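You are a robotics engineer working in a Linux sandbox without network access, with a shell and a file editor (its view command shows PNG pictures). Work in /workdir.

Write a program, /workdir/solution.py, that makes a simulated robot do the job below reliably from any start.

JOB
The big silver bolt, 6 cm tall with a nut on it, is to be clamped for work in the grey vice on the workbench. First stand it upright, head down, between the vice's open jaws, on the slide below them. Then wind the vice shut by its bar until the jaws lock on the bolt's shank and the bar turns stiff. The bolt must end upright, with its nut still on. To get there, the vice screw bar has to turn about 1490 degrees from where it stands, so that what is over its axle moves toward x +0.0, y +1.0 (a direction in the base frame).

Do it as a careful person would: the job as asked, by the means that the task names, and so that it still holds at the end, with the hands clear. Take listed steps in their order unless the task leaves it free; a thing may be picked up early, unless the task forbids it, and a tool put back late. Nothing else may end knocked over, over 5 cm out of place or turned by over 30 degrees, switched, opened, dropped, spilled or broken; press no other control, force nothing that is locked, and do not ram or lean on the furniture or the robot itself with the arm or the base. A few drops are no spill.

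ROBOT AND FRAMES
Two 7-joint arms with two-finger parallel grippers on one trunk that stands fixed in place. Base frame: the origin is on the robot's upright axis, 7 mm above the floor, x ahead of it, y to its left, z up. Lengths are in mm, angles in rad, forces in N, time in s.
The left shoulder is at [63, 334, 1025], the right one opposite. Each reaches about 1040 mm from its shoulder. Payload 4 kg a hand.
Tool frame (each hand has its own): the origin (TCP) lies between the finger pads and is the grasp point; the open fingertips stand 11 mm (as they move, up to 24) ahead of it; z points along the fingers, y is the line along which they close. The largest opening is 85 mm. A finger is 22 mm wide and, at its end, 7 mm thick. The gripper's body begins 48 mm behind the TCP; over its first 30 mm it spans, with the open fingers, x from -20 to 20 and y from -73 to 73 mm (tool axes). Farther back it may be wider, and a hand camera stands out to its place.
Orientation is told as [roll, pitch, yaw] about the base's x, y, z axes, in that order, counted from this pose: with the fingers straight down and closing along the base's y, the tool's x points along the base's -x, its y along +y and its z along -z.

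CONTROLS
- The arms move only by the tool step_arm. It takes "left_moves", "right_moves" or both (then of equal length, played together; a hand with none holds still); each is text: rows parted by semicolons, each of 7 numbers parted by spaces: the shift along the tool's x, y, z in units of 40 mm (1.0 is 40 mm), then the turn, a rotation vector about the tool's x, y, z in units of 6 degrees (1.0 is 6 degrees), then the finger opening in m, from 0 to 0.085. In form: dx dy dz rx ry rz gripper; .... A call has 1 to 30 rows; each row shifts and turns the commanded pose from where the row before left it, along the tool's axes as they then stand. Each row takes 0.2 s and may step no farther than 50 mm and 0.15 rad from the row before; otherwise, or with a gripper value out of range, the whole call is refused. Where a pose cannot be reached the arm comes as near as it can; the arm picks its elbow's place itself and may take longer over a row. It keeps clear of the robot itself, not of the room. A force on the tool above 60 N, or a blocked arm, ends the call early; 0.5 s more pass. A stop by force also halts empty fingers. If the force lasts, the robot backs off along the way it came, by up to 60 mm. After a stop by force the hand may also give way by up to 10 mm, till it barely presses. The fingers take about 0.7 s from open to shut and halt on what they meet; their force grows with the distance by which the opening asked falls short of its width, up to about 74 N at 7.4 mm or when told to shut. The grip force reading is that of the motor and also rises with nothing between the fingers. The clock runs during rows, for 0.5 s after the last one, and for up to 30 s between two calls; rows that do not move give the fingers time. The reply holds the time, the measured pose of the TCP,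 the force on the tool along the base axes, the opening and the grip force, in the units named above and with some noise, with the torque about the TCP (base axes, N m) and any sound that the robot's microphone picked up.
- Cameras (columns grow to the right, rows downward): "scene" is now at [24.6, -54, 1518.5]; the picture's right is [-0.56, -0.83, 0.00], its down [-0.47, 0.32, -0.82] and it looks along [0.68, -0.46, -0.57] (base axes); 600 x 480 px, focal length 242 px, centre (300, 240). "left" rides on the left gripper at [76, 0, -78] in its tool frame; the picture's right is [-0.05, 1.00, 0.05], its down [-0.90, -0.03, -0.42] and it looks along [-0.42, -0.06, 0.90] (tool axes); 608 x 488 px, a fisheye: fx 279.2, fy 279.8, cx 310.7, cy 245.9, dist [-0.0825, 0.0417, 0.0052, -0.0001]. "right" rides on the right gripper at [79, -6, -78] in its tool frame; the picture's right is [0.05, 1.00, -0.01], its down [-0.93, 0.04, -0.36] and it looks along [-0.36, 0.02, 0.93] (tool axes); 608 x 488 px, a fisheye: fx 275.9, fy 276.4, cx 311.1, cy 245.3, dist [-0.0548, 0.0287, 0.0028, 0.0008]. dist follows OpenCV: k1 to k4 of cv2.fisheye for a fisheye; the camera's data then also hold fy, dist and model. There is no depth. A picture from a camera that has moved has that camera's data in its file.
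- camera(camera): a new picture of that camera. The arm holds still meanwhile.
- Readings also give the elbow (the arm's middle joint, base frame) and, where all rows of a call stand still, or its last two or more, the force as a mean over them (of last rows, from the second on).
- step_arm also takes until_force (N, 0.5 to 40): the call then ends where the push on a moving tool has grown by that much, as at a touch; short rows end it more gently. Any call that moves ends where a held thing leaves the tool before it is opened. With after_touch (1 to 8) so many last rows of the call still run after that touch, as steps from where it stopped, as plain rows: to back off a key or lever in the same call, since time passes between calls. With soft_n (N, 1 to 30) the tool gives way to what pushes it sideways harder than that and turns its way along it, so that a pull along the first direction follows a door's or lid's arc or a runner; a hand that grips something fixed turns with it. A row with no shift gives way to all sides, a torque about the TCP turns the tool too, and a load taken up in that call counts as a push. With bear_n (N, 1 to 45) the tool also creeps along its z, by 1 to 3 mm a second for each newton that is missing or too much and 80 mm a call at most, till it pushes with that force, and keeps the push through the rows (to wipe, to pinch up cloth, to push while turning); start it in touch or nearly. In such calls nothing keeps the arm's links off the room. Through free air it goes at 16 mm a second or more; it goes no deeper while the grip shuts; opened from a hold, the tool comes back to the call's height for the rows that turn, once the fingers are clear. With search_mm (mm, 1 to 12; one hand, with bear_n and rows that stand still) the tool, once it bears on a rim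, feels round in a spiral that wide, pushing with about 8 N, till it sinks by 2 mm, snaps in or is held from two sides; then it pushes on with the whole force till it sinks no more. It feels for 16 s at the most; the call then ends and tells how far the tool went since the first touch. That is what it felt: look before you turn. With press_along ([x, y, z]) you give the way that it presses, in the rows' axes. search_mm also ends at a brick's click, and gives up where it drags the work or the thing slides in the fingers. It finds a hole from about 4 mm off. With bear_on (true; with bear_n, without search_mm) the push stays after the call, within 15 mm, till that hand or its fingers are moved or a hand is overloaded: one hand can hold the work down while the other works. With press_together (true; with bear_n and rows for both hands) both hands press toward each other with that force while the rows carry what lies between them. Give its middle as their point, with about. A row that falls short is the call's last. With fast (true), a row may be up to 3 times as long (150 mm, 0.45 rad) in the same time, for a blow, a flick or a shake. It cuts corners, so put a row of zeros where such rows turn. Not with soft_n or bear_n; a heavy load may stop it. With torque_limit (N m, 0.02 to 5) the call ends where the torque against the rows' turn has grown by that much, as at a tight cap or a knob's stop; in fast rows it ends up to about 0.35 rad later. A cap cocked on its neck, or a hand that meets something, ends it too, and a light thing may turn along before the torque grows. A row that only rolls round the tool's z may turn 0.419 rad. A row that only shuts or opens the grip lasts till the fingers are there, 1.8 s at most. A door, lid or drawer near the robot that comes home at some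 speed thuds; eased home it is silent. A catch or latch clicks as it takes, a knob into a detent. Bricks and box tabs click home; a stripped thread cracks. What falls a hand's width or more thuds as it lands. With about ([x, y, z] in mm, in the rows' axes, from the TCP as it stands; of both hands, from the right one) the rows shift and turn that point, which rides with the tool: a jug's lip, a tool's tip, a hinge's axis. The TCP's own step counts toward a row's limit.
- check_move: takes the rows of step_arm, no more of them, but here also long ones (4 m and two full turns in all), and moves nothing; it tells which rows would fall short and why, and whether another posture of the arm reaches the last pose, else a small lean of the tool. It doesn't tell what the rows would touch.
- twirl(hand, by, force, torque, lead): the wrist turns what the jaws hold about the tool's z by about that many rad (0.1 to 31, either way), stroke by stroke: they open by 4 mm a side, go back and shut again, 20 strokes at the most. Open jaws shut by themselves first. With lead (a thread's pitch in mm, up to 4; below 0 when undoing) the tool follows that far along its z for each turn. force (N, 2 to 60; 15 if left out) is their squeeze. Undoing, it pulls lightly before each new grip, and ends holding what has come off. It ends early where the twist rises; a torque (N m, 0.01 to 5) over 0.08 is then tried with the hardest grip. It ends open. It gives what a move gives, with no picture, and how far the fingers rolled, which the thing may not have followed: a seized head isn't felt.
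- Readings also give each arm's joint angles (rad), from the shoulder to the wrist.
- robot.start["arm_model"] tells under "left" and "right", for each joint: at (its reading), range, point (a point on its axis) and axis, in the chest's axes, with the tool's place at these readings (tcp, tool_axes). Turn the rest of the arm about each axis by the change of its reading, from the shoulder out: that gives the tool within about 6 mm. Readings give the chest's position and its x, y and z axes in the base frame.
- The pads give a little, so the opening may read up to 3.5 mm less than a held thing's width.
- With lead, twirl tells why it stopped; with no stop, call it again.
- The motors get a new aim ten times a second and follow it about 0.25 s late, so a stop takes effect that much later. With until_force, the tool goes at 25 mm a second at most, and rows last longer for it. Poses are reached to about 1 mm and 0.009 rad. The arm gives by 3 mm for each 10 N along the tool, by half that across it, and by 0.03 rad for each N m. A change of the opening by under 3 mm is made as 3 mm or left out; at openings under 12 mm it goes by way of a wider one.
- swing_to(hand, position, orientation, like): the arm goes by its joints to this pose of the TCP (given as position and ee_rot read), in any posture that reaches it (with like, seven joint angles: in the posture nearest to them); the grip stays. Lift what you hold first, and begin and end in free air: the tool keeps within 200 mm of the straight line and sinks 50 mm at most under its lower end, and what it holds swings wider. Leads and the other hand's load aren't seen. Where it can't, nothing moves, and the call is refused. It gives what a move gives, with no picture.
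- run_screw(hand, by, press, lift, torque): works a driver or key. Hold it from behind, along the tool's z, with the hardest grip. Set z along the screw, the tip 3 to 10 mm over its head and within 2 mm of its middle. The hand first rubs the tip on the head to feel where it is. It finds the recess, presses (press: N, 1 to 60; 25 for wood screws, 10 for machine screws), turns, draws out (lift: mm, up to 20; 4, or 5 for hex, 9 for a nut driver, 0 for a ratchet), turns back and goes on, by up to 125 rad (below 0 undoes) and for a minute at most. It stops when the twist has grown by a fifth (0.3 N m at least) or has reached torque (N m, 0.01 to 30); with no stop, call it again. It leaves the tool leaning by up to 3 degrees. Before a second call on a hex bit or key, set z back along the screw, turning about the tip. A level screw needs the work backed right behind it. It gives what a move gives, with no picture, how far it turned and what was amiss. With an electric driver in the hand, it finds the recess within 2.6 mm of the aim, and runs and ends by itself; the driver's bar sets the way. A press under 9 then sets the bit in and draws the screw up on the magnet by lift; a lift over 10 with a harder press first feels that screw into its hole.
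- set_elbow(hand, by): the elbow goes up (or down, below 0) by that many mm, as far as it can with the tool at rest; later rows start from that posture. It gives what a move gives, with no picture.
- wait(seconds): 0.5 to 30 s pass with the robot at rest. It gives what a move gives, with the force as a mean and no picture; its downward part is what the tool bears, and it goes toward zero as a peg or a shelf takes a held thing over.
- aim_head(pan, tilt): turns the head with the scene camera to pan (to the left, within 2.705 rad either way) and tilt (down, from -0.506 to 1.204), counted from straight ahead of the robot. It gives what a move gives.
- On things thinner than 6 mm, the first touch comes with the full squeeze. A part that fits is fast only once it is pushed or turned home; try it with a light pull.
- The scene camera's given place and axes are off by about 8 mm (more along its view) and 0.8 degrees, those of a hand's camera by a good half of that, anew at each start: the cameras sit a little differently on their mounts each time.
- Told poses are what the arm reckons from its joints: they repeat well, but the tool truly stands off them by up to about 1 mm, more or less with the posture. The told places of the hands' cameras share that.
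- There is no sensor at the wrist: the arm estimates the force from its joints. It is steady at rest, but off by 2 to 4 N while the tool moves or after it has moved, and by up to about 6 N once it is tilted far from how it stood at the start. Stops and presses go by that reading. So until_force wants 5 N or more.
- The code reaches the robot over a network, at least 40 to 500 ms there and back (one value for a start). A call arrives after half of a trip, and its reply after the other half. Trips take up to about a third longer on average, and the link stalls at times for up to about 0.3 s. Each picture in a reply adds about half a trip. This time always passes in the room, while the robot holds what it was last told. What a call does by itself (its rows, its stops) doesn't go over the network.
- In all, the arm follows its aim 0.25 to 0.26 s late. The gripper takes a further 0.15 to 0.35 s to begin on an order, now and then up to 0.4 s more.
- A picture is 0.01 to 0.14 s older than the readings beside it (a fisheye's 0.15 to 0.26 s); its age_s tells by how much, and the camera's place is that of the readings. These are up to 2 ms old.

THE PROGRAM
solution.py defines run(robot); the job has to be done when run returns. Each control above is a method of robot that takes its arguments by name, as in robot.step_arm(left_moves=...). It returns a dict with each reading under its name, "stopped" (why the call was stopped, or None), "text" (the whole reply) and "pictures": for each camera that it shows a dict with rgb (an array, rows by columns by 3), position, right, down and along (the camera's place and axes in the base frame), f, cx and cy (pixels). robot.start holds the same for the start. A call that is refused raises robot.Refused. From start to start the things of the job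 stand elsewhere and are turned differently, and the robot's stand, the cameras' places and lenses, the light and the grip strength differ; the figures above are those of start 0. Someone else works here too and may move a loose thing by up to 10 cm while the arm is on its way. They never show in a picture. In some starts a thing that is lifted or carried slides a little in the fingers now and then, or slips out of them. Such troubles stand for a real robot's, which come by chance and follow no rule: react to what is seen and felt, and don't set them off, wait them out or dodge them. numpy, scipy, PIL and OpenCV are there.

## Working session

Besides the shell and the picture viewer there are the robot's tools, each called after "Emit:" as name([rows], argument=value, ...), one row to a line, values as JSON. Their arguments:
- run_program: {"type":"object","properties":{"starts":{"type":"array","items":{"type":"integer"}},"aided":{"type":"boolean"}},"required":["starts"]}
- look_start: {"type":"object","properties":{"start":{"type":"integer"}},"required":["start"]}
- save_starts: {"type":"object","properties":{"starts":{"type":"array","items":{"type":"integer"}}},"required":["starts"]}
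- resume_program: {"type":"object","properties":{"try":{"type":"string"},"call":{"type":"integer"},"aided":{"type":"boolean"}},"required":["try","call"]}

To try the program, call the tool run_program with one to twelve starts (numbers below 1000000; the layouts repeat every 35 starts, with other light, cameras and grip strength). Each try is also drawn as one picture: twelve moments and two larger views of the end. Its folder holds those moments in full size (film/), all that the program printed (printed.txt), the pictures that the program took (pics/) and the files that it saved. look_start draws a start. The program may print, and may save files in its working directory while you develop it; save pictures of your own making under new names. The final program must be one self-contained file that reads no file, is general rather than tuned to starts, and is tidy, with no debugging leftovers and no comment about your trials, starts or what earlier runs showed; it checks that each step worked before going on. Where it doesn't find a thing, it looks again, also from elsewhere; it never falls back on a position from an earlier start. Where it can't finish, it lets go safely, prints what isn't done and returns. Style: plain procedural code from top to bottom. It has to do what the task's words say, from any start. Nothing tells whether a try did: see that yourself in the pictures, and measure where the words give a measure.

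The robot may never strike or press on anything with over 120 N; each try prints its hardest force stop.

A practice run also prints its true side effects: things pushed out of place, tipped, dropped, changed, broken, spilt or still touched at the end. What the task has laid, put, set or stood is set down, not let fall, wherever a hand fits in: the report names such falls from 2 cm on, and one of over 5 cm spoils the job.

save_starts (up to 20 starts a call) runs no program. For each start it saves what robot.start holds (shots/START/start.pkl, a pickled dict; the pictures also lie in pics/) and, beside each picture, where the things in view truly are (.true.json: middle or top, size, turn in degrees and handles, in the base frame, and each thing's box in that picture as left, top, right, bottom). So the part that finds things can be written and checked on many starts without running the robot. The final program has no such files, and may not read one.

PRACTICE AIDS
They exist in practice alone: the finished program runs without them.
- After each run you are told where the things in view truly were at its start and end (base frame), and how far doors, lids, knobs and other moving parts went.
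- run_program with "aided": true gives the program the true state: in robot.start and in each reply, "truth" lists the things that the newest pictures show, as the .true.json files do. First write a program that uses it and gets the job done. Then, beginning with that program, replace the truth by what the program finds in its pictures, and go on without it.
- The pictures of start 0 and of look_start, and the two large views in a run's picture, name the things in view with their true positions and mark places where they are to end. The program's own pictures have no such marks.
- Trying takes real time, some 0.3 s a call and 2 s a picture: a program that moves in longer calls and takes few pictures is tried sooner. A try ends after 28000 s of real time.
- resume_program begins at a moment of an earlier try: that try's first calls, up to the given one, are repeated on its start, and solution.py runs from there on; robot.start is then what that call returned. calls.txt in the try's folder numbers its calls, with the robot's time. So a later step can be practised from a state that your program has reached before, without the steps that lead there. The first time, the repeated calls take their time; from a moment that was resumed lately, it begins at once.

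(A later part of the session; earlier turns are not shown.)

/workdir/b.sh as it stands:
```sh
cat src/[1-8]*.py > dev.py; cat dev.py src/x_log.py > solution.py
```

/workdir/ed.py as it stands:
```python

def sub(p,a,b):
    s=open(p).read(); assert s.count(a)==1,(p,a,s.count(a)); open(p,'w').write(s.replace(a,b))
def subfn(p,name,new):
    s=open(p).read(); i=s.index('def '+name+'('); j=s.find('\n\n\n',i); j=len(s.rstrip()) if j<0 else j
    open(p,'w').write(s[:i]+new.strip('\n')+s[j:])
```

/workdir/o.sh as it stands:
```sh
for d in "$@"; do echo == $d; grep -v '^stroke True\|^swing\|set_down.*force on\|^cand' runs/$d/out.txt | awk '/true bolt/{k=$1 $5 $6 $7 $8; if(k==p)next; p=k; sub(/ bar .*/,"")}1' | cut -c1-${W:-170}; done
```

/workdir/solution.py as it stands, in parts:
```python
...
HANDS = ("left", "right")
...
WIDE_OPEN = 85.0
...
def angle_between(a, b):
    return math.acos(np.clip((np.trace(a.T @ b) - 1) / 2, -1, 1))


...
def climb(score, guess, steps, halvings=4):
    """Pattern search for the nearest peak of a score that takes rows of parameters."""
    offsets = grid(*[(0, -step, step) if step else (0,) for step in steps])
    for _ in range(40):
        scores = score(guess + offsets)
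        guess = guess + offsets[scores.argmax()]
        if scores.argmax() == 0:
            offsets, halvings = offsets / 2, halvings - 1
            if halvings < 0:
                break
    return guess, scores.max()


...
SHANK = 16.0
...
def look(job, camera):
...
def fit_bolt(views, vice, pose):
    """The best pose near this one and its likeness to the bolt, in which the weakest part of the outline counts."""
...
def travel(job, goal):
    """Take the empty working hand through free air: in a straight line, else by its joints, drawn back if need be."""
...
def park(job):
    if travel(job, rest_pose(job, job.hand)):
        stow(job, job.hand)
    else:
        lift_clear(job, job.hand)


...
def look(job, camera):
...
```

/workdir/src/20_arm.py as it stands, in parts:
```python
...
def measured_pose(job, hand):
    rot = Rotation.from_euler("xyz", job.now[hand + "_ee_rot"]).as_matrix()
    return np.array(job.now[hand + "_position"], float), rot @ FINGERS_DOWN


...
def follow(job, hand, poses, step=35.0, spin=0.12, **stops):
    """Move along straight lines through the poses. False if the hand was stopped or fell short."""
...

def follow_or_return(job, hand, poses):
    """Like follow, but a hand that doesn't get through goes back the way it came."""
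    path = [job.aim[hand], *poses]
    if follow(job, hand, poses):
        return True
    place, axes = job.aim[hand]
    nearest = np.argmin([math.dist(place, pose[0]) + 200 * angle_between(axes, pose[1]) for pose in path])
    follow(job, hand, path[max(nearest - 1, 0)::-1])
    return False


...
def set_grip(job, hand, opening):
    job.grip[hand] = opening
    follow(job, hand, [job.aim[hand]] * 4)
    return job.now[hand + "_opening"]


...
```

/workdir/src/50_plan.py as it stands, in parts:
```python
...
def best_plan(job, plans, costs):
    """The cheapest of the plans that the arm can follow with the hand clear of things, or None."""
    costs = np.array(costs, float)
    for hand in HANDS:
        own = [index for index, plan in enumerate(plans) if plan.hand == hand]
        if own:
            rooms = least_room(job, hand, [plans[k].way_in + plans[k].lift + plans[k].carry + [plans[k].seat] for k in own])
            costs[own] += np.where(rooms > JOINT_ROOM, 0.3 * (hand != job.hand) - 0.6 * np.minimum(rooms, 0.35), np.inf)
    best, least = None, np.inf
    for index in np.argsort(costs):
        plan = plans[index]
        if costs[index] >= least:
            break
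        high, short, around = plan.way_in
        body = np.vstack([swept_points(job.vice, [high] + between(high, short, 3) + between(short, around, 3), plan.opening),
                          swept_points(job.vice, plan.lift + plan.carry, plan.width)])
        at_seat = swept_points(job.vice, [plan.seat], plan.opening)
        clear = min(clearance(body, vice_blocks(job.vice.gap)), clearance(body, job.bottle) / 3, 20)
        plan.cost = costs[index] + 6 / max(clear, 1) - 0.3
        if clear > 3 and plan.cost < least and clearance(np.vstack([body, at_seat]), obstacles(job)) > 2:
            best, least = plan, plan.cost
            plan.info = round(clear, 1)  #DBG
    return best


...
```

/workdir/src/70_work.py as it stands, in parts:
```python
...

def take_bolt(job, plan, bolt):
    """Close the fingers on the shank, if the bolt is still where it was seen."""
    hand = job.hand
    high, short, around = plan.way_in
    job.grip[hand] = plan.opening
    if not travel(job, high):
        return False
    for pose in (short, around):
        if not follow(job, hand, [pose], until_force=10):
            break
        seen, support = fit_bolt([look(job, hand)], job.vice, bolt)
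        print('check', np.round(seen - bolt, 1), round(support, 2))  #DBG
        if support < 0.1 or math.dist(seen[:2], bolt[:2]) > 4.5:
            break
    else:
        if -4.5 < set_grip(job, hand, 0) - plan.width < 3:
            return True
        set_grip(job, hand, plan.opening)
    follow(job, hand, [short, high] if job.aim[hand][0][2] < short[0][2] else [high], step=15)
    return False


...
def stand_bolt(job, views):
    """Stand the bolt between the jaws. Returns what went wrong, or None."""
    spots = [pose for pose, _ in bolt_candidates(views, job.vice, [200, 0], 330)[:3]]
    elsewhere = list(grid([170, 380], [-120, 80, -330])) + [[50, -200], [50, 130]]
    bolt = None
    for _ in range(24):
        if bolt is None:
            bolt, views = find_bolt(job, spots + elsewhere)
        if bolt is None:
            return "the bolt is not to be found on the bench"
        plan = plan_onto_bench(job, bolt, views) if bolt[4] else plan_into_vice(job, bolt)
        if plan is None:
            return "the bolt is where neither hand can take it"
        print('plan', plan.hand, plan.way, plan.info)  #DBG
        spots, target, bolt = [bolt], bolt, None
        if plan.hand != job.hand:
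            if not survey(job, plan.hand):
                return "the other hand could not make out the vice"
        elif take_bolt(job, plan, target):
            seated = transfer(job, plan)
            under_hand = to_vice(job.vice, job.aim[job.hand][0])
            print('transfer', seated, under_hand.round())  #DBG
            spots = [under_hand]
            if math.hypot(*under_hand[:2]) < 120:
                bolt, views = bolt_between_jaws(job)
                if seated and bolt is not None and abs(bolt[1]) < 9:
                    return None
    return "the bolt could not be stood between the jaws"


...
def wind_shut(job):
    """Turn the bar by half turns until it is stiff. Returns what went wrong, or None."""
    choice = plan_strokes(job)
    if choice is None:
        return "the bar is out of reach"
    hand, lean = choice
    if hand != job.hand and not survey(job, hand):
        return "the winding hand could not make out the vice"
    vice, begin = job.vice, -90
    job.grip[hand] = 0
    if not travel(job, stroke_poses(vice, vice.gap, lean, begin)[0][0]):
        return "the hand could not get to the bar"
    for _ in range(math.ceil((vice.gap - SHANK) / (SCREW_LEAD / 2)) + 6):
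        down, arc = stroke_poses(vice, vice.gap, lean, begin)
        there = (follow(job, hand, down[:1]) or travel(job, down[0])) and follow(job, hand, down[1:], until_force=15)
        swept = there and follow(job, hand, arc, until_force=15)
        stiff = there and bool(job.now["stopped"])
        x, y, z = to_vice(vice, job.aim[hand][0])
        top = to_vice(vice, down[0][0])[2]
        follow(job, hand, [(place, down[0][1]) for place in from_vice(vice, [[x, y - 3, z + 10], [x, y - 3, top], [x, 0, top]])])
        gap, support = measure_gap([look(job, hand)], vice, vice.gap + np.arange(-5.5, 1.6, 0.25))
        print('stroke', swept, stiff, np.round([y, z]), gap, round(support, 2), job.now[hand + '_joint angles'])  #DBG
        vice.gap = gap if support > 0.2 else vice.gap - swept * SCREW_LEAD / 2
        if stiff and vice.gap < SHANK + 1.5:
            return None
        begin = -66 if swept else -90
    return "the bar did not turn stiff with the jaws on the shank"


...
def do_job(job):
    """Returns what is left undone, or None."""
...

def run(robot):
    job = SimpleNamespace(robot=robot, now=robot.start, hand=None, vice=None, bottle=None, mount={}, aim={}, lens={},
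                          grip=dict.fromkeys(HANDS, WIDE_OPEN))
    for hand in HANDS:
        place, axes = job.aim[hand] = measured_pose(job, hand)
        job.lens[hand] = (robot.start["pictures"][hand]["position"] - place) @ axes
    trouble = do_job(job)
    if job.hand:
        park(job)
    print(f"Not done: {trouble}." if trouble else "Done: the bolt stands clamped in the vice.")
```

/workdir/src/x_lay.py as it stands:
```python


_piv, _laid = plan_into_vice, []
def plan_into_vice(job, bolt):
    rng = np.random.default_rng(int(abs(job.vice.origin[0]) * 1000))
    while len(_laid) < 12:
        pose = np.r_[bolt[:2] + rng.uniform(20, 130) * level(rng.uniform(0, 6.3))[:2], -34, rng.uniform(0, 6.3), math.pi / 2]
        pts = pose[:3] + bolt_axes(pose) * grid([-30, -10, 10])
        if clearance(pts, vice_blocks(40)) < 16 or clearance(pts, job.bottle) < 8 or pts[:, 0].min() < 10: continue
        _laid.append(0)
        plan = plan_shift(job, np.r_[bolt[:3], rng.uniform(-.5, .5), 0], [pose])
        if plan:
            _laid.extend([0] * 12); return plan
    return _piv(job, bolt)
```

View /workdir/v/a.png

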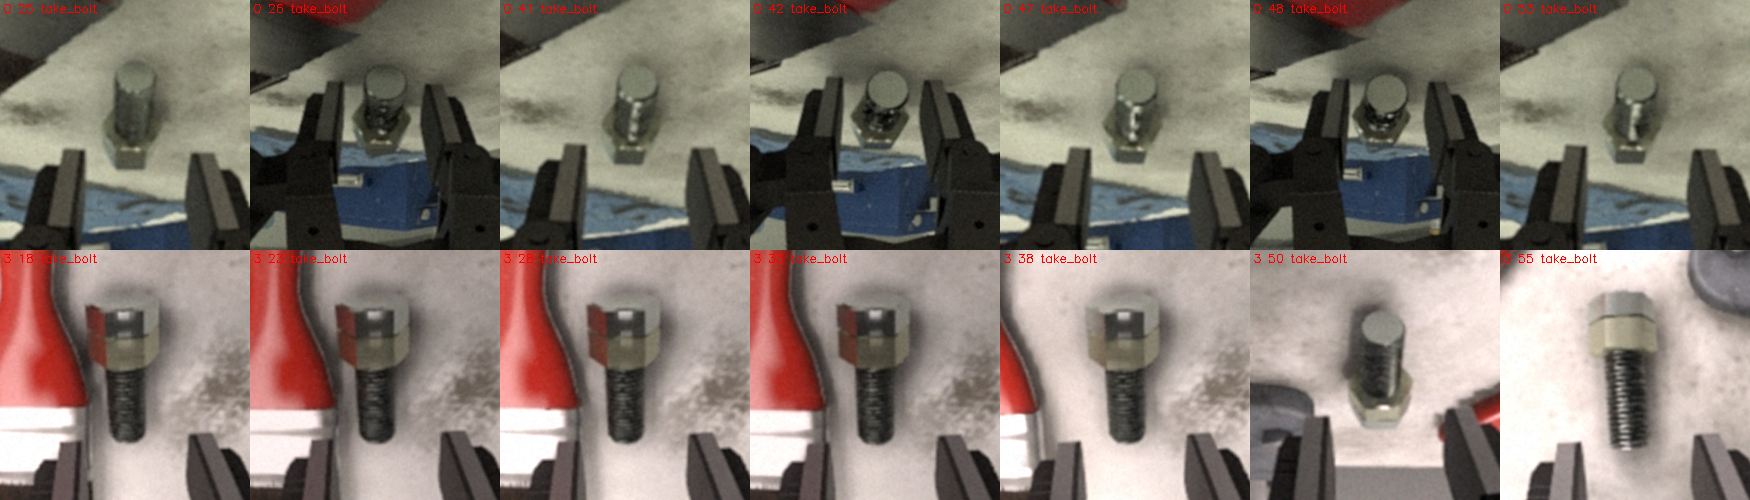

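```bash
cd /workdir && python - <<'E'
from ed import *
p='src/70_work.py'
subfn(p,'take_bolt','''
def still_there(job, bolt):
    seen, likeness = fit_bolt([look(job, job.hand)], job.vice, bolt)
    print('check', np.round(seen - bolt, 1), round(likeness, 2))  #DBG
    return likeness > 0.1 and math.dist(seen[:2], bolt[:2]) < 5


def take_bolt(job, plan, bolt):
    """Close the fingers on the bolt. False if it has been moved, something is in the way, or the grip is wrong."""
    hand = job.hand
    high, short, around = plan.way_in
    stands_free = not bolt[4] and bolt[2] < 0
    job.grip[hand] = plan.opening
    if not travel(job, high):
        job.failed_grips.append(around)
        return False
    for pose in (short, around):
        if not follow(job, hand, [pose], until_force=10):
            job.failed_grips.append(around)
            break
        if stands_free and not still_there(job, bolt):
            break
    else:
        if -4.5 < set_grip(job, hand, 0) - plan.width < 3:
            return True
        job.failed_grips.append(around)
        set_grip(job, hand, plan.opening)
    follow(job, hand, [short, high] if job.aim[hand][0][2] < short[0][2] else [high], step=15)
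    return False
''')
sub(p,"for _ in range(24):","for _ in range(40):")
sub(p,'''        swept = there and follow(job, hand, arc, until_force=15)
''','''        swept = there and (follow(job, hand, arc, until_force=15)
                           or follow(job, hand, arc[nearest_pose(job, hand, arc[:-1]) + 1:], until_force=15))
''')
sub(p,"vice.gap < SHANK + 1.5","vice.gap < SHANK + 0.8")
subfn(p,'run','''
def run(robot):
    job = SimpleNamespace(robot=robot, now=robot.start, hand=None, vice=None, bottle=None, failed_grips=[],
                          mount={}, aim={}, lens={}, grip=dict.fromkeys(HANDS, WIDE_OPEN))
    for hand in HANDS:
        place, axes = job.aim[hand] = measured_pose(job, hand)
        job.lens[hand] = (robot.start["pictures"][hand]["position"] - place) @ axes
    trouble = do_job(job)
    if job.hand:
        park(job)
    print(f"Not done: {trouble}." if trouble else "Done: the bolt stands clamped in the vice.")
''')
p='src/20_arm.py'
subfn(p,'follow_or_return','''
def nearest_pose(job, hand, poses):
    place, axes = job.aim[hand]
    return int(np.argmin([math.dist(place, pose[0]) + 200 * angle_between(axes, pose[1]) for pose in poses]))


def follow_or_return(job, hand, poses):
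    """Like follow, but a hand that doesn't get through goes back the way it came."""
    path = [job.aim[hand], *poses]
    if follow(job, hand, poses):
        return True
    follow(job, hand, path[max(nearest_pose(job, hand, path) - 1, 0)::-1])
    return False
''')
p='src/50_plan.py'
sub(p,'''    costs = np.array(costs, float)
''','''    costs = np.array(costs, float)
    for place, axes in job.failed_grips:
        costs += [1.5 * (math.dist(place, plan.way_in[-1][0]) < 40) * (axes[:, 1] @ plan.way_in[-1][1][:, 1]) ** 4
                  for plan in plans]
''')
sub('src/x_lay.py','''        if plan:
''','''        if plan and plan.hand == job.hand:
''')
E
sh b.sh; cat src/x_lay.py >> solution.py
```

```text
(no output)
```

Emit:
run_program(starts=[0,3,22,25,36,37,40,48], aided=true)

```text
start 0: the program ran to its end; ended at 451 s after 170 calls; force stops 0; side effects: none; picture: runs/017_start0/film.png
truly, at the start (base frame, mm): axle bolt middle [705.0, -515.0, 883.0], turned 45.0 degrees; vice screw bar middle [426.0, -410.0, 899.0], turned to 2280.0 degrees (shut 0.0, open 200.0); vice jaw middle [523.0, -411.0, 915.0], slid to 38.0 (shut 0.0, open 80.0); axle nut middle [705.0, -515.0, 869.0], turned 45.0 degrees
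truly, at the end (base frame, mm): axle bolt middle [531.0, -412.0, 945.0], turned 42.0 degrees; vice jaws top [520.0, -411.0, 915.0], turned -91.0 degrees; vice screw bar middle [452.0, -410.0, 899.0], turned to 717.0 degrees (shut 0.0, open 200.0)
truly, parts that move: vice screw bar turns from 0 (shut) to 200 (open) degrees: 2280 at the start, 717 to 2280 on the way, 717 at the end; vice jaw slides from 0 (shut) to 80 (open) mm: 38 at the start, 12 to 38 on the way, 12 at the end; spray bottle trigger turns from 0 (shut) to 20 (open) degrees: -0 at the start, -0 to -0 on the way, -0 at the end; cleaner power switch turns from -9 (shut) to 9 (open) degrees: -9 at the start, -9 to -9 on the way, -9 at the end; cleaner start button slides from 0 (shut) to 2 (open) mm: -0 at the start, -0 to -0 on the way, -0 at the end; cleaner timer dial turns from 0 (shut) to 180 (open) degrees: 0 at the start, 0 to 0 on the way, 0 at the end
Done: the bolt stands clamped in the vice.

start 3: the program ran to its end; ended at 3173 s after 1262 calls; force stops 0; side effects: axle bolt tipped; picture: runs/017_start3/film.png
truly, at the start (base frame, mm): axle bolt middle [629.0, 93.0, 888.0], turned -17.0 degrees; vice screw bar middle [266.0, -87.0, 904.0], turned to 2280.0 degrees (shut 0.0, open 200.0); ink pad middle [499.0, 596.0, 964.0], turned -22.0 degrees; rubber stamp middle [576.0, 741.0, 997.0], turned -36.0 degrees; pivot plate card middle [390.0, 764.0, 958.0], turned -34.0 degrees; link rod card middle [284.0, 834.0, 958.0], turned -51.0 degrees; scouring pad middle [676.0, -191.0, 863.0]; top tool cabinet drawer middle [347.0, 797.0, 870.0], slid to 0.0 (shut 0.0, open 375.0); vice jaw middle [336.0, -19.0, 920.0], slid to 38.0 (shut 0.0, open 80.0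); grease brush middle [610.0, -11.0, 866.0], turned 22.0 degrees; second tool cabinet drawer middle [347.0, 797.0, 777.0], slid to 0.0 (shut 0.0, open 375.0)
truly, at the end (base frame, mm): axle bolt middle [508.0, 15.0, 870.0], turned -39.0 degrees; vice jaws top [333.0, -21.0, 920.0], turned -46.0 degrees; vice screw bar middle [266.0, -87.0, 904.0], turned to 2280.0 degrees (shut 0.0, open 200.0)
truly, parts that move: vice screw bar turns from 0 (shut) to 200 (open) degrees: 2280 at the start, 2280 to 2280 on the way, 2280 at the end; top tool cabinet drawer slides from 0 (shut) to 375 (open) mm: 0 at the start, 0 to 0 on the way, 0 at the end; vice jaw slides from 0 (shut) to 80 (open) mm: 38 at the start, 38 to 38 on the way, 38 at the end; second tool cabinet drawer slides from 0 (shut) to 375 (open) mm: 0 at the start, 0 to 0 on the way, 0 at the end; spray bottle trigger turns from 0 (shut) to 20 (open) degrees: -0 at the start, -0 to -0 on the way, -0 at the end; cleaner power switch turns from -9 (shut) to 9 (open) degrees: -9 at the start, -9 to -9 on the way, -9 at the end; cleaner start button slides from 0 (shut) to 2 (open) mm: -0 at the start, -0 to -0 on the way, -0 at the end; cleaner lid turns from 0 (shut) to 105 (open) degrees: -0 at the start, -0 to -0 on the way, -0 at the end
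Not done: the bolt could not be stood between the jaws; it is not in the vice, and the vice is not wound shut.

start 22: the program ran to its end; ended at 559 s after 213 calls; force stops 0; side effects: none; picture: runs/017_start22/film.png
truly, at the start (base frame, mm): axle bolt middle [641.0, -582.0, 885.0], turned -10.0 degrees; vice jaws top [462.0, -447.0, 917.0], turned -92.0 degrees; vice screw bar middle [368.0, -443.0, 901.0], turned to 2280.0 degrees (shut 0.0, open 200.0); vice jaw middle [465.0, -447.0, 917.0], slid to 38.0 (shut 0.0, open 80.0)
truly, at the end (base frame, mm): axle bolt middle [473.0, -447.0, 947.0], turned -107.0 degrees; vice jaws top [462.0, -447.0, 917.0], turned -92.0 degrees; vice screw bar middle [394.0, -444.0, 901.0], turned to 702.4 degrees (shut 0.0, open 200.0)
truly, parts that move: vice screw bar turns from 0 (shut) to 200 (open) degrees: 2280 at the start, 702.4 to 2280 on the way, 702.4 at the end; vice jaw slides from 0 (shut) to 80 (open) mm: 38 at the start, 11.7 to 38 on the way, 11.7 at the end; spray bottle trigger turns from 0 (shut) to 20 (open) degrees: -0 at the start, -0 to -0 on the way, -0 at the end; cleaner power switch turns from -9 (shut) to 9 (open) degrees: -9 at the start, -9 to -9 on the way, -9 at the end; cleaner start button slides from 0 (shut) to 2 (open) mm: -0 at the start, -0 to -0 on the way, -0 at the end; cleaner timer dial turns from 0 (shut) to 180 (open) degrees: 0 at the start, 0 to 0 on the way, 0 at the end
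Done: the bolt stands clamped in the vice.

start 25: the program ran to its end; ended at 372 s after 139 calls; force stops 0; side effects: none; picture: runs/017_start25/film.png
truly, at the start (base frame, mm): axle bolt middle [375.0, 763.0, 883.0], turned 87.0 degrees; vice jaws top [374.0, 536.0, 915.0], turned 5.0 degrees; vice screw bar middle [383.0, 442.0, 899.0], turned to 2280.0 degrees (shut 0.0, open 200.0); vice jaw middle [373.0, 539.0, 916.0], slid to 38.0 (shut 0.0, open 80.0); grease brush middle [508.0, 653.0, 862.0], turned 100.0 degrees; axle nut middle [375.0, 763.0, 870.0], turned 87.0 degrees; spray bottle trigger middle [574.0, 829.0, 1078.0], turned to -0.0 degrees (shut 0.0, open 20.0); spray bottle middle [581.0, 865.0, 988.0], turned 78.0 degrees
truly, at the end (base frame, mm): axle bolt middle [372.0, 547.0, 945.0], turned 80.0 degrees; vice jaws top [374.0, 536.0, 915.0], turned 5.0 degrees; vice screw bar middle [380.0, 468.0, 899.0], turned to 701.3 degrees (shut 0.0, open 200.0)
truly, parts that move: vice screw bar turns from 0 (shut) to 200 (open) degrees: 2280 at the start, 701.3 to 2280 on the way, 701.3 at the end; vice jaw slides from 0 (shut) to 80 (open) mm: 38 at the start, 11.7 to 38 on the way, 11.7 at the end; spray bottle trigger turns from 0 (shut) to 20 (open) degrees: -0 at the start, -0 to -0 on the way, -0 at the end; cleaner power switch turns from -9 (shut) to 9 (open) degrees: -9 at the start, -9 to -9 on the way, -9 at the end; cleaner start button slides from 0 (shut) to 2 (open) mm: -0 at the start, -0 to -0 on the way, -0 at the end
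Done: the bolt stands clamped in the vice.

start 36: the program ran to its end; ended at 426 s after 167 calls; force stops 0; side effects: none; picture: runs/017_start36/film.png
truly, at the start (base frame, mm): axle bolt middle [605.0, 99.0, 895.0], turned -104.0 degrees; vice jaws top [450.0, -52.0, 927.0], turned -41.0 degrees; vice screw bar middle [388.0, -123.0, 911.0], turned to 2280.0 degrees (shut 0.0, open 200.0); vice jaw middle [452.0, -50.0, 927.0], slid to 38.0 (shut 0.0, open 80.0); axle nut middle [605.0, 99.0, 882.0], turned -104.0 degrees
truly, at the end (base frame, mm): axle bolt middle [458.0, -44.0, 957.0], turned -117.0 degrees; vice jaws top [450.0, -52.0, 927.0], turned -41.0 degrees; vice screw bar middle [405.0, -103.0, 911.0], turned to 701.9 degrees (shut 0.0, open 200.0)
truly, parts that move: vice screw bar turns from 0 (shut) to 200 (open) degrees: 2280 at the start, 701.9 to 2280 on the way, 701.9 at the end; vice jaw slides from 0 (shut) to 80 (open) mm: 38 at the start, 11.7 to 38 on the way, 11.7 at the end; spray bottle trigger turns from 0 (shut) to 20 (open) degrees: -0 at the start, -0 to -0 on the way, -0 at the end; cleaner power switch turns from -9 (shut) to 9 (open) degrees: -9 at the start, -9 to -9 on the way, -9 at the end
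Done: the bolt stands clamped in the vice.

start 37: the program ran to its end; ended at 254 s after 113 calls; force stops 0; side effects: none; picture: runs/017_start37/film.png
truly, at the start (base frame, mm): axle bolt middle [754.0, 84.0, 884.0], turned -107.0 degrees; vice jaws top [524.0, -36.0, 916.0], turned -47.0 degrees; vice screw bar middle [455.0, -101.0, 900.0], turned to 2280.0 degrees (shut 0.0, open 200.0); vice jaw middle [526.0, -34.0, 917.0], slid to 38.0 (shut 0.0, open 80.0); axle nut middle [754.0, 84.0, 871.0], turned -107.0 degrees
truly, at the end (base frame, mm): axle bolt middle [730.0, 20.0, 884.0], turned 178.0 degrees; vice screw bar middle [455.0, -101.0, 900.0], turned to 2280.0 degrees (shut 0.0, open 200.0); vice jaw middle [526.0, -34.0, 917.0], slid to 38.0 (shut 0.0, open 80.0); axle nut middle [730.0, 20.0, 871.0], turned 179.0 degrees; grease brush middle [830.0, 24.0, 863.0], turned 39.0 degrees; scouring pad middle [865.0, -209.0, 859.0]; grease tin middle [997.0, -18.0, 874.0], turned -42.0 degrees; spray bottle trigger middle [961.0, 213.0, 1079.0], turned to -0.0 degrees (shut 0.0, open 20.0); shop rag middle [805.0, 265.0, 856.0], its own corners [[666.0, 247.0, 855.0], [827.0, 131.0, 857.0], [942.0, 286.0, 856.0], [789.0, 403.0, 856.0]], 100% lying open
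truly, parts that move: vice screw bar turns from 0 (shut) to 200 (open) degrees: 2280 at the start, 2280 to 2280 on the way, 2280 at the end; vice jaw slides from 0 (shut) to 80 (open) mm: 38 at the start, 38 to 38 on the way, 38 at the end; spray bottle trigger turns from 0 (shut) to 20 (open) degrees: -0 at the start, -0 to -0 on the way, -0 at the end; cleaner power switch turns from -9 (shut) to 9 (open) degrees: -9 at the start, -9 to -9 on the way, -9 at the end; cleaner start button slides from 0 (shut) to 2 (open) mm: -0 at the start, -0 to -0 on the way, -0 at the end; cleaner timer dial turns from 0 (shut) to 180 (open) degrees: 0 at the start, 0 to 0 on the way, 0 at the end
Not done: the bolt is not to be found on the bench; it is not in the vice, and the vice is not wound shut.

start 40: the program ran to its end; ended at 426 s after 168 calls; force stops 0; side effects: none; picture: runs/017_start40/film.png
truly, at the start (base frame, mm): axle bolt middle [821.0, -124.0, 886.0], turned -78.0 degrees; vice jaws top [744.0, 101.0, 918.0], turned -132.0 degrees; vice screw bar middle [675.0, 165.0, 902.0], turned to 2280.0 degrees (shut 0.0, open 200.0); parts scale tare button middle [504.0, -614.0, 875.0], slid to -0.0 (shut 0.0, open 2.0); parts scale middle [597.0, -656.0, 865.0], turned -147.0 degrees; cleaner timer dial middle [755.0, -545.0, 919.0], turned to 0.0 degrees (shut 0.0, open 180.0); stepped clamp middle [447.0, -882.0, 862.0], turned -10.0 degrees; channel bracket middle [560.0, -884.0, 874.0], turned 62.0 degrees; rusty stud hook middle [362.0, -911.0, 867.0], turned -163.0 degrees; tall panel bracket middle [549.0, -928.0, 874.0], turned -175.0 degrees; cleaner start button middle [807.0, -505.0, 914.0], slid to -0.0 (shut 0.0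, open 2.0); slide clip middle [440.0, -935.0, 861.0], turned 172.0 degrees; cleaner lid middle [864.0, -578.0, 1031.0], turned to -0.0 degrees (shut 0.0, open 105.0); vice jaw middle [746.0, 99.0, 918.0], slid to 38.0 (shut 0.0, open 80.0); steel parts dish middle [762.0, -782.0, 877.0], turned -132.0 degrees; grease tin middle [755.0, -392.0, 876.0], turned -136.0 degrees
truly, at the end (base frame, mm): axle bolt middle [751.0, 92.0, 948.0], turned -87.0 degrees; vice screw bar middle [694.0, 147.0, 902.0], turned to 703.1 degrees (shut 0.0, open 200.0)
truly, parts that move: vice screw bar turns from 0 (shut) to 200 (open) degrees: 2280 at the start, 703.1 to 2280 on the way, 703.1 at the end; parts scale tare button slides from 0 (shut) to 2 (open) mm: -0 at the start, -0 to -0 on the way, -0 at the end; cleaner timer dial turns from 0 (shut) to 180 (open) degrees: 0 at the start, 0 to 0 on the way, 0 at the end; cleaner start button slides from 0 (shut) to 2 (open) mm: -0 at the start, -0 to -0 on the way, -0 at the end; cleaner lid turns from 0 (shut) to 105 (open) degrees: -0 at the start, -0 to -0 on the way, -0 at the end; vice jaw slides from 0 (shut) to 80 (open) mm: 38 at the start, 11.7 to 38 on the way, 11.7 at the end; spray bottle trigger turns from 0 (shut) to 20 (open) degrees: -0 at the start, -0 to -0 on the way, -0 at the end; cleaner power switch turns from -9 (shut) to 9 (open) degrees: -9 at the start, -9 to -9 on the way, -9 at the end
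Done: the bolt stands clamped in the vice.

start 48: the program ran to its end; ended at 465 s after 173 calls; force stops 0; side effects: none; picture: runs/017_start48/film.png
truly, at the start (base frame, mm): axle bolt middle [595.0, -234.0, 894.0], turned 23.0 degrees; vice jaws top [542.0, 0.0, 926.0], turned -137.0 degrees; vice screw bar middle [478.0, 69.0, 910.0], turned to 2280.0 degrees (shut 0.0, open 200.0); vice jaw middle [544.0, -2.0, 926.0], slid to 38.0 (shut 0.0, open 80.0); grease brush middle [449.0, -238.0, 872.0], turned -43.0 degrees; scouring pad middle [367.0, -340.0, 869.0]; axle nut middle [595.0, -234.0, 881.0], turned 23.0 degrees
truly, at the end (base frame, mm): axle bolt middle [550.0, -8.0, 956.0], turned -2.0 degrees; vice screw bar middle [496.0, 50.0, 910.0], turned to 702.5 degrees (shut 0.0, open 200.0)
truly, parts that move: vice screw bar turns from 0 (shut) to 200 (open) degrees: 2280 at the start, 702.5 to 2280 on the way, 702.5 at the end; vice jaw slides from 0 (shut) to 80 (open) mm: 38 at the start, 11.7 to 38 on the way, 11.7 at the end; cleaner power switch turns from -9 (shut) to 9 (open) degrees: -9 at the start, -9 to -9 on the way, -9 at the end; spray bottle trigger turns from 0 (shut) to 20 (open) degrees: -0 at the start, -0 to -0 on the way, -0 at the end; cleaner start button slides from 0 (shut) to 2 (open) mm: -0 at the start, -0 to -0 on the way, -0 at the end; cleaner timer dial turns from 0 (shut) to 180 (open) degrees: 0 at the start, 0 to 0 on the way, 0 at the end; cleaner lid turns from 0 (shut) to 105 (open) degrees: -0 at the start, -0 to -0 on the way, -0 at the end
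Done: the bolt stands clamped in the vice.
```

```bash
cd /workdir && grep '^plan\|  ! take\|  ! trans\|^seated\|left the tool' runs/017_start3/out.txt | sed 's/the held thing left the tool.*/SLIP/; s/array//; s/  */ /g; s/.left hand.://;s/plan left//' | cut -c1-62 | head -60 | paste - - - ; W=150 sh o.sh 017_start37 | head -24; grep -A1 'wind_shut.*force\|^stroke' runs/017_start0/out.txt | tail -9 | cut -c1-130
```

```text
 (16.0, 0.04, 45, ([ 171. , -168.9, -34. , 4.2, 1.6]), -0.71) 	seated [ 0.8 -0.5 -10.8]	plan right (16.0, 0.04, 45, ([ 170. , -100. , -20.5, 4.5, 0. ]
plan right (16.0, 0.04, 45, ([ 170. , -100. , -20.5, 4.5, 0. ]	 ! take_bolt 270.8 row 2 (right hand): force on [ 1.5 -0.7 8.9	plan right (16.0, 0.04, 45, ([ 170. , -100. , -20.5, 4.5, 0. ]
 ! take_bolt 321.6 row 2 (right hand): force on [ 2.6 -1.2 9.1	plan right (16.0, 0.04, 45, ([ 170. , -100. , -20.5, 4.5, 0. ]	 ! take_bolt 372.6 row 2 (right hand): force on [2.3 1. 8. ] [
plan right (16.0, 0.04, 45, ([ 170. , -100. , -20.5, 4.5, 0. ]	 ! take_bolt 424.2 [ 3.5 -1. 8.9] [ 186. -165. -24.] [0.1, -1.	 ! take_bolt 427.4 [-0.4 1.2 -7.8] [ 139. -180. 138.] [0.1, 0.
plan right (16.0, 0.04, 45, ([ 170. , -100. , -20.5, 4.5, 0. ]	 ! transfer 482.4 row 16 (right hand): SLIP	plan right (16.0, 0.92, 45, ([ 170. , -100. , -20.5, 0.3, 0. ]
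 ! set_grip 544.2 row 1 (right hand): SLIP	plan right (16.0, 1.36, 45, ([ 170. , -100. , -50. , 4.5, 1.6]	plan right (16.0, 0.92, 45, ([ 170. , -100. , -20.5, 0.3, 0. ]
 ! set_grip 664.7 row 1 (right hand): SLIP	plan right (60.0, 1.46, 45, ([ 170. , -100. , -50. , 4.5, 1.6]	 ! transfer 732.3 row 6 (right hand): SLIP
 (16.0, 1.36, 45, ([ 170. , -100. , -50. , 4.5, 1.6]), -0.71) 	plan right (16.0, 0.04, 45, ([ 170. , -100. , -20.5, 4.5, 0. ]	plan right (16.0, 0.04, 45, ([ 170. , -100. , -20.5, 4.5, 0. ]
 ! transfer 960.5 row 9 (right hand): SLIP	plan right (16.0, 0.48, 45, ([ 170. , -100. , -50. , 4.5, 1.6]	seated [ 0.3 0.5 -1.9]
plan right (16.0, 0.04, 45, ([ 170. , -100. , -20.5, 4.5, 0. ]	 ! transfer 1100.2 row 18 (right hand): SLIP	plan right (16.0, 0.04, 45, ([ 170. , -100. , -20.5, 4.5, 0. ]
seated [0.2 0.6 2. ]	plan right [0. 8.] 20	 ! transfer 1273.7 row 16 (right hand): SLIP
plan right (16.0, 0.31, 45, ([ 170. , -100. , -20.5, 0.8, 0. ]	seated [ 0. -0.4 2. ]	plan right [0. 8.] 20
 ! transfer 1393.7 row 30 (right hand): SLIP	 (16.0, 0.91, 45, ([ 170. , -100. , -20.5, 0.8, 0. ]), -0.57) 	 (16.0, 0.31, 45, ([ 170. , -100. , -50. , 0.3, 1.6]), -0.97) 
seated [ 0.6 0.2 -2.4]	 (16.0, 0.04, 45, ([ 170. , -100. , -20.5, 0.3, 0. ]), -0.57) 	 ! transfer 1603.9 row 8  SLIP
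 (16.0, 0.04, 45, ([ 170. , -100. , -20.5, 0.3, 0. ]), -0.57) 	 ! transfer 1657.7 row 12  SLIP	plan right (60.0, 1.2, 45, ([ 170. , -100. , -50. , 0.3, 1.6])
 (16.0, 1.36, 80, ([ 170. , -100. , -50. , 4.5, 1.6]), -0.71) 	plan right (60.0, 1.2, 80, ([ 170. , -100. , -50. , 0.3, 1.6])	 (16.0, 1.36, 80, ([ 170. , -100. , -50. , 4.5, 1.6]), -0.71) 
plan right (60.0, 1.2, 80, ([ 170. , -100. , -50. , 0.3, 1.6])	 (16.0, 1.36, 80, ([ 170. , -100. , -50. , 4.5, 1.6]), -0.71) 	plan right (60.0, 1.2, 80, ([ 170. , -100. , -50. , 0.3, 1.6])
 (16.0, 1.36, 80, ([ 170. , -100. , -50. , 4.5, 1.6]), -0.71) 	plan right (60.0, 1.2, 45, ([ 170. , -100. , -50. , 0.3, 1.6])	 (16.0, 1.36, 80, ([ 170. , -100. , -50. , 4.5, 1.6]), -0.71) 
plan right (60.0, 1.2, 80, ([ 170. , -100. , -50. , 0.3, 1.6])	 (16.0, 1.36, 80, ([ 170. , -100. , -50. , 4.5, 1.6]), -0.71) 	plan right (60.0, 1.2, 80, ([ 170. , -100. , -50. , 0.3, 1.6])
 (16.0, 1.36, 80, ([ 170. , -100. , -50. , 4.5, 1.6]), -0.71) 	plan right (60.0, 1.2, 80, ([ 170. , -100. , -50. , 0.3, 1.6])	 (16.0, 1.36, 80, ([ 170. , -100. , -50. , 4.5, 1.6]), -0.71) 
== 017_start37
fit 0.53 0.44 [-1.86 -3.85  9.25  0.01]
    find_bolt 77.3 true bolt [231.2 -70.7 -32.1] 0
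bolt [232.4375 -71.0625] 4 [([231.6, -71.1, -20.5, 0.0, 0.0], 0.46), ([223.2, -61.0, -20.5, 0.0, 0.0], 0.14), ([281.7, -143.3, -52.2, 6.3, 1.3], 0.11)
plan left (16.0, 0.21, 45, array([206.6, -77.9, -34. ,   0.2,   1.6]), -0.61) 12.9
    still_there 106.8 true bolt [231.2 -70.7 -32.1] 0
check [-0.4  0.2  0.   0.   0. ] 0.46
check [-0.4  0.4  0.   0.   0. ] 0.7
seated [-0.  -0.1 -8.7]
transfer True [210. -72. 127.]
    find_bolt 142.8 true bolt [193.5 -87.4 -50.1] 91
bolt [209.59949967 -72.18351187] 4 [([204.1, -83.9, -47.6, 0.3, 1.5], 0.54), ([203.9, -83.5, -46.1, 3.4, 1.5], 0.3), ([179.7, -81.2, -48.9, 3.3, 1.4],
plan left (16.0, 1.01, 45, array([ 170. , -100. ,  -20.5,    4.5,    0. ]), -0.42) 20
no way
bolt [204.09949967 -83.87101187] 4 [([204.4, -83.9, -47.9, 0.3, 1.5], 0.54), ([202.0, -76.8, -48.5, 0.4, 1.5], 0.42), ([204.6, -83.2, -43.6, 3.4, 1.6]
plan left (16.0, 1.01, 45, array([ 170. , -100. ,  -20.5,    4.5,    0. ]), -0.42) 20
seated [-0.   0.4  1.2]
transfer True [180. -83. 127.]
    find_bolt 235.6 true bolt [ 169.8 -100.8  -32.1] 0
no way
bolt [180.42615464 -83.42655147] 3 [([169.5, -100.9, -20.5, 0.0, 0.0], 0.53), ([144.9, -142.2, -54.5, 3.6, 1.6], 0.13), ([205.1, 108.3, -20.5, 0.0, 0.
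plan left [-30.  20.] 20
no way
no way
    wind_shut 381.7 true bolt [-6.7  0.6 32.5] 3 bar 1041.7 [-93.7   0.3 -14.5]
stroke True False [ 54. -26.] 20.0 0.45 [0.091, 0.031, 0.368, 1.946, -0.101, 0.915, 0.312]
    wind_shut 400.8 true bolt [-6.7  0.6 32.5] 3 bar 861.4 [-89.7   0.4 -14.5]
stroke True False [ 54. -26.] 17.25 0.47 [0.166, 0.042, 0.449, 1.936, -0.112, 0.916, 0.323]
   ! wind_shut 415.5 row 20 (right hand): force on [ 2.6 -3.6 48.2] [-94.  50.  22.] [-0.3, -0.3, 0.5] 0.0 
   ! wind_shut 417.2 row 3 (right hand): force on [ 2.5 -1.7 36.9] [-95.  52.  11.] [0.4, -0.5, 0.7] 0.0 
    wind_shut 420.0 true bolt [-6.6 -0.4 31.5] 0 bar 717.0 [-87.7   0.4 -14.5]
stroke False True [52. 11.] 15.0 0.48 [0.241, 0.049, 0.529, 1.925, -0.115, 0.929, 0.33]
    bolt_between_jaws 428.8 true bolt [-6.6 -0.4 31.5] 0 bar 717.0 [-87.7   0.4 -14.5]
```

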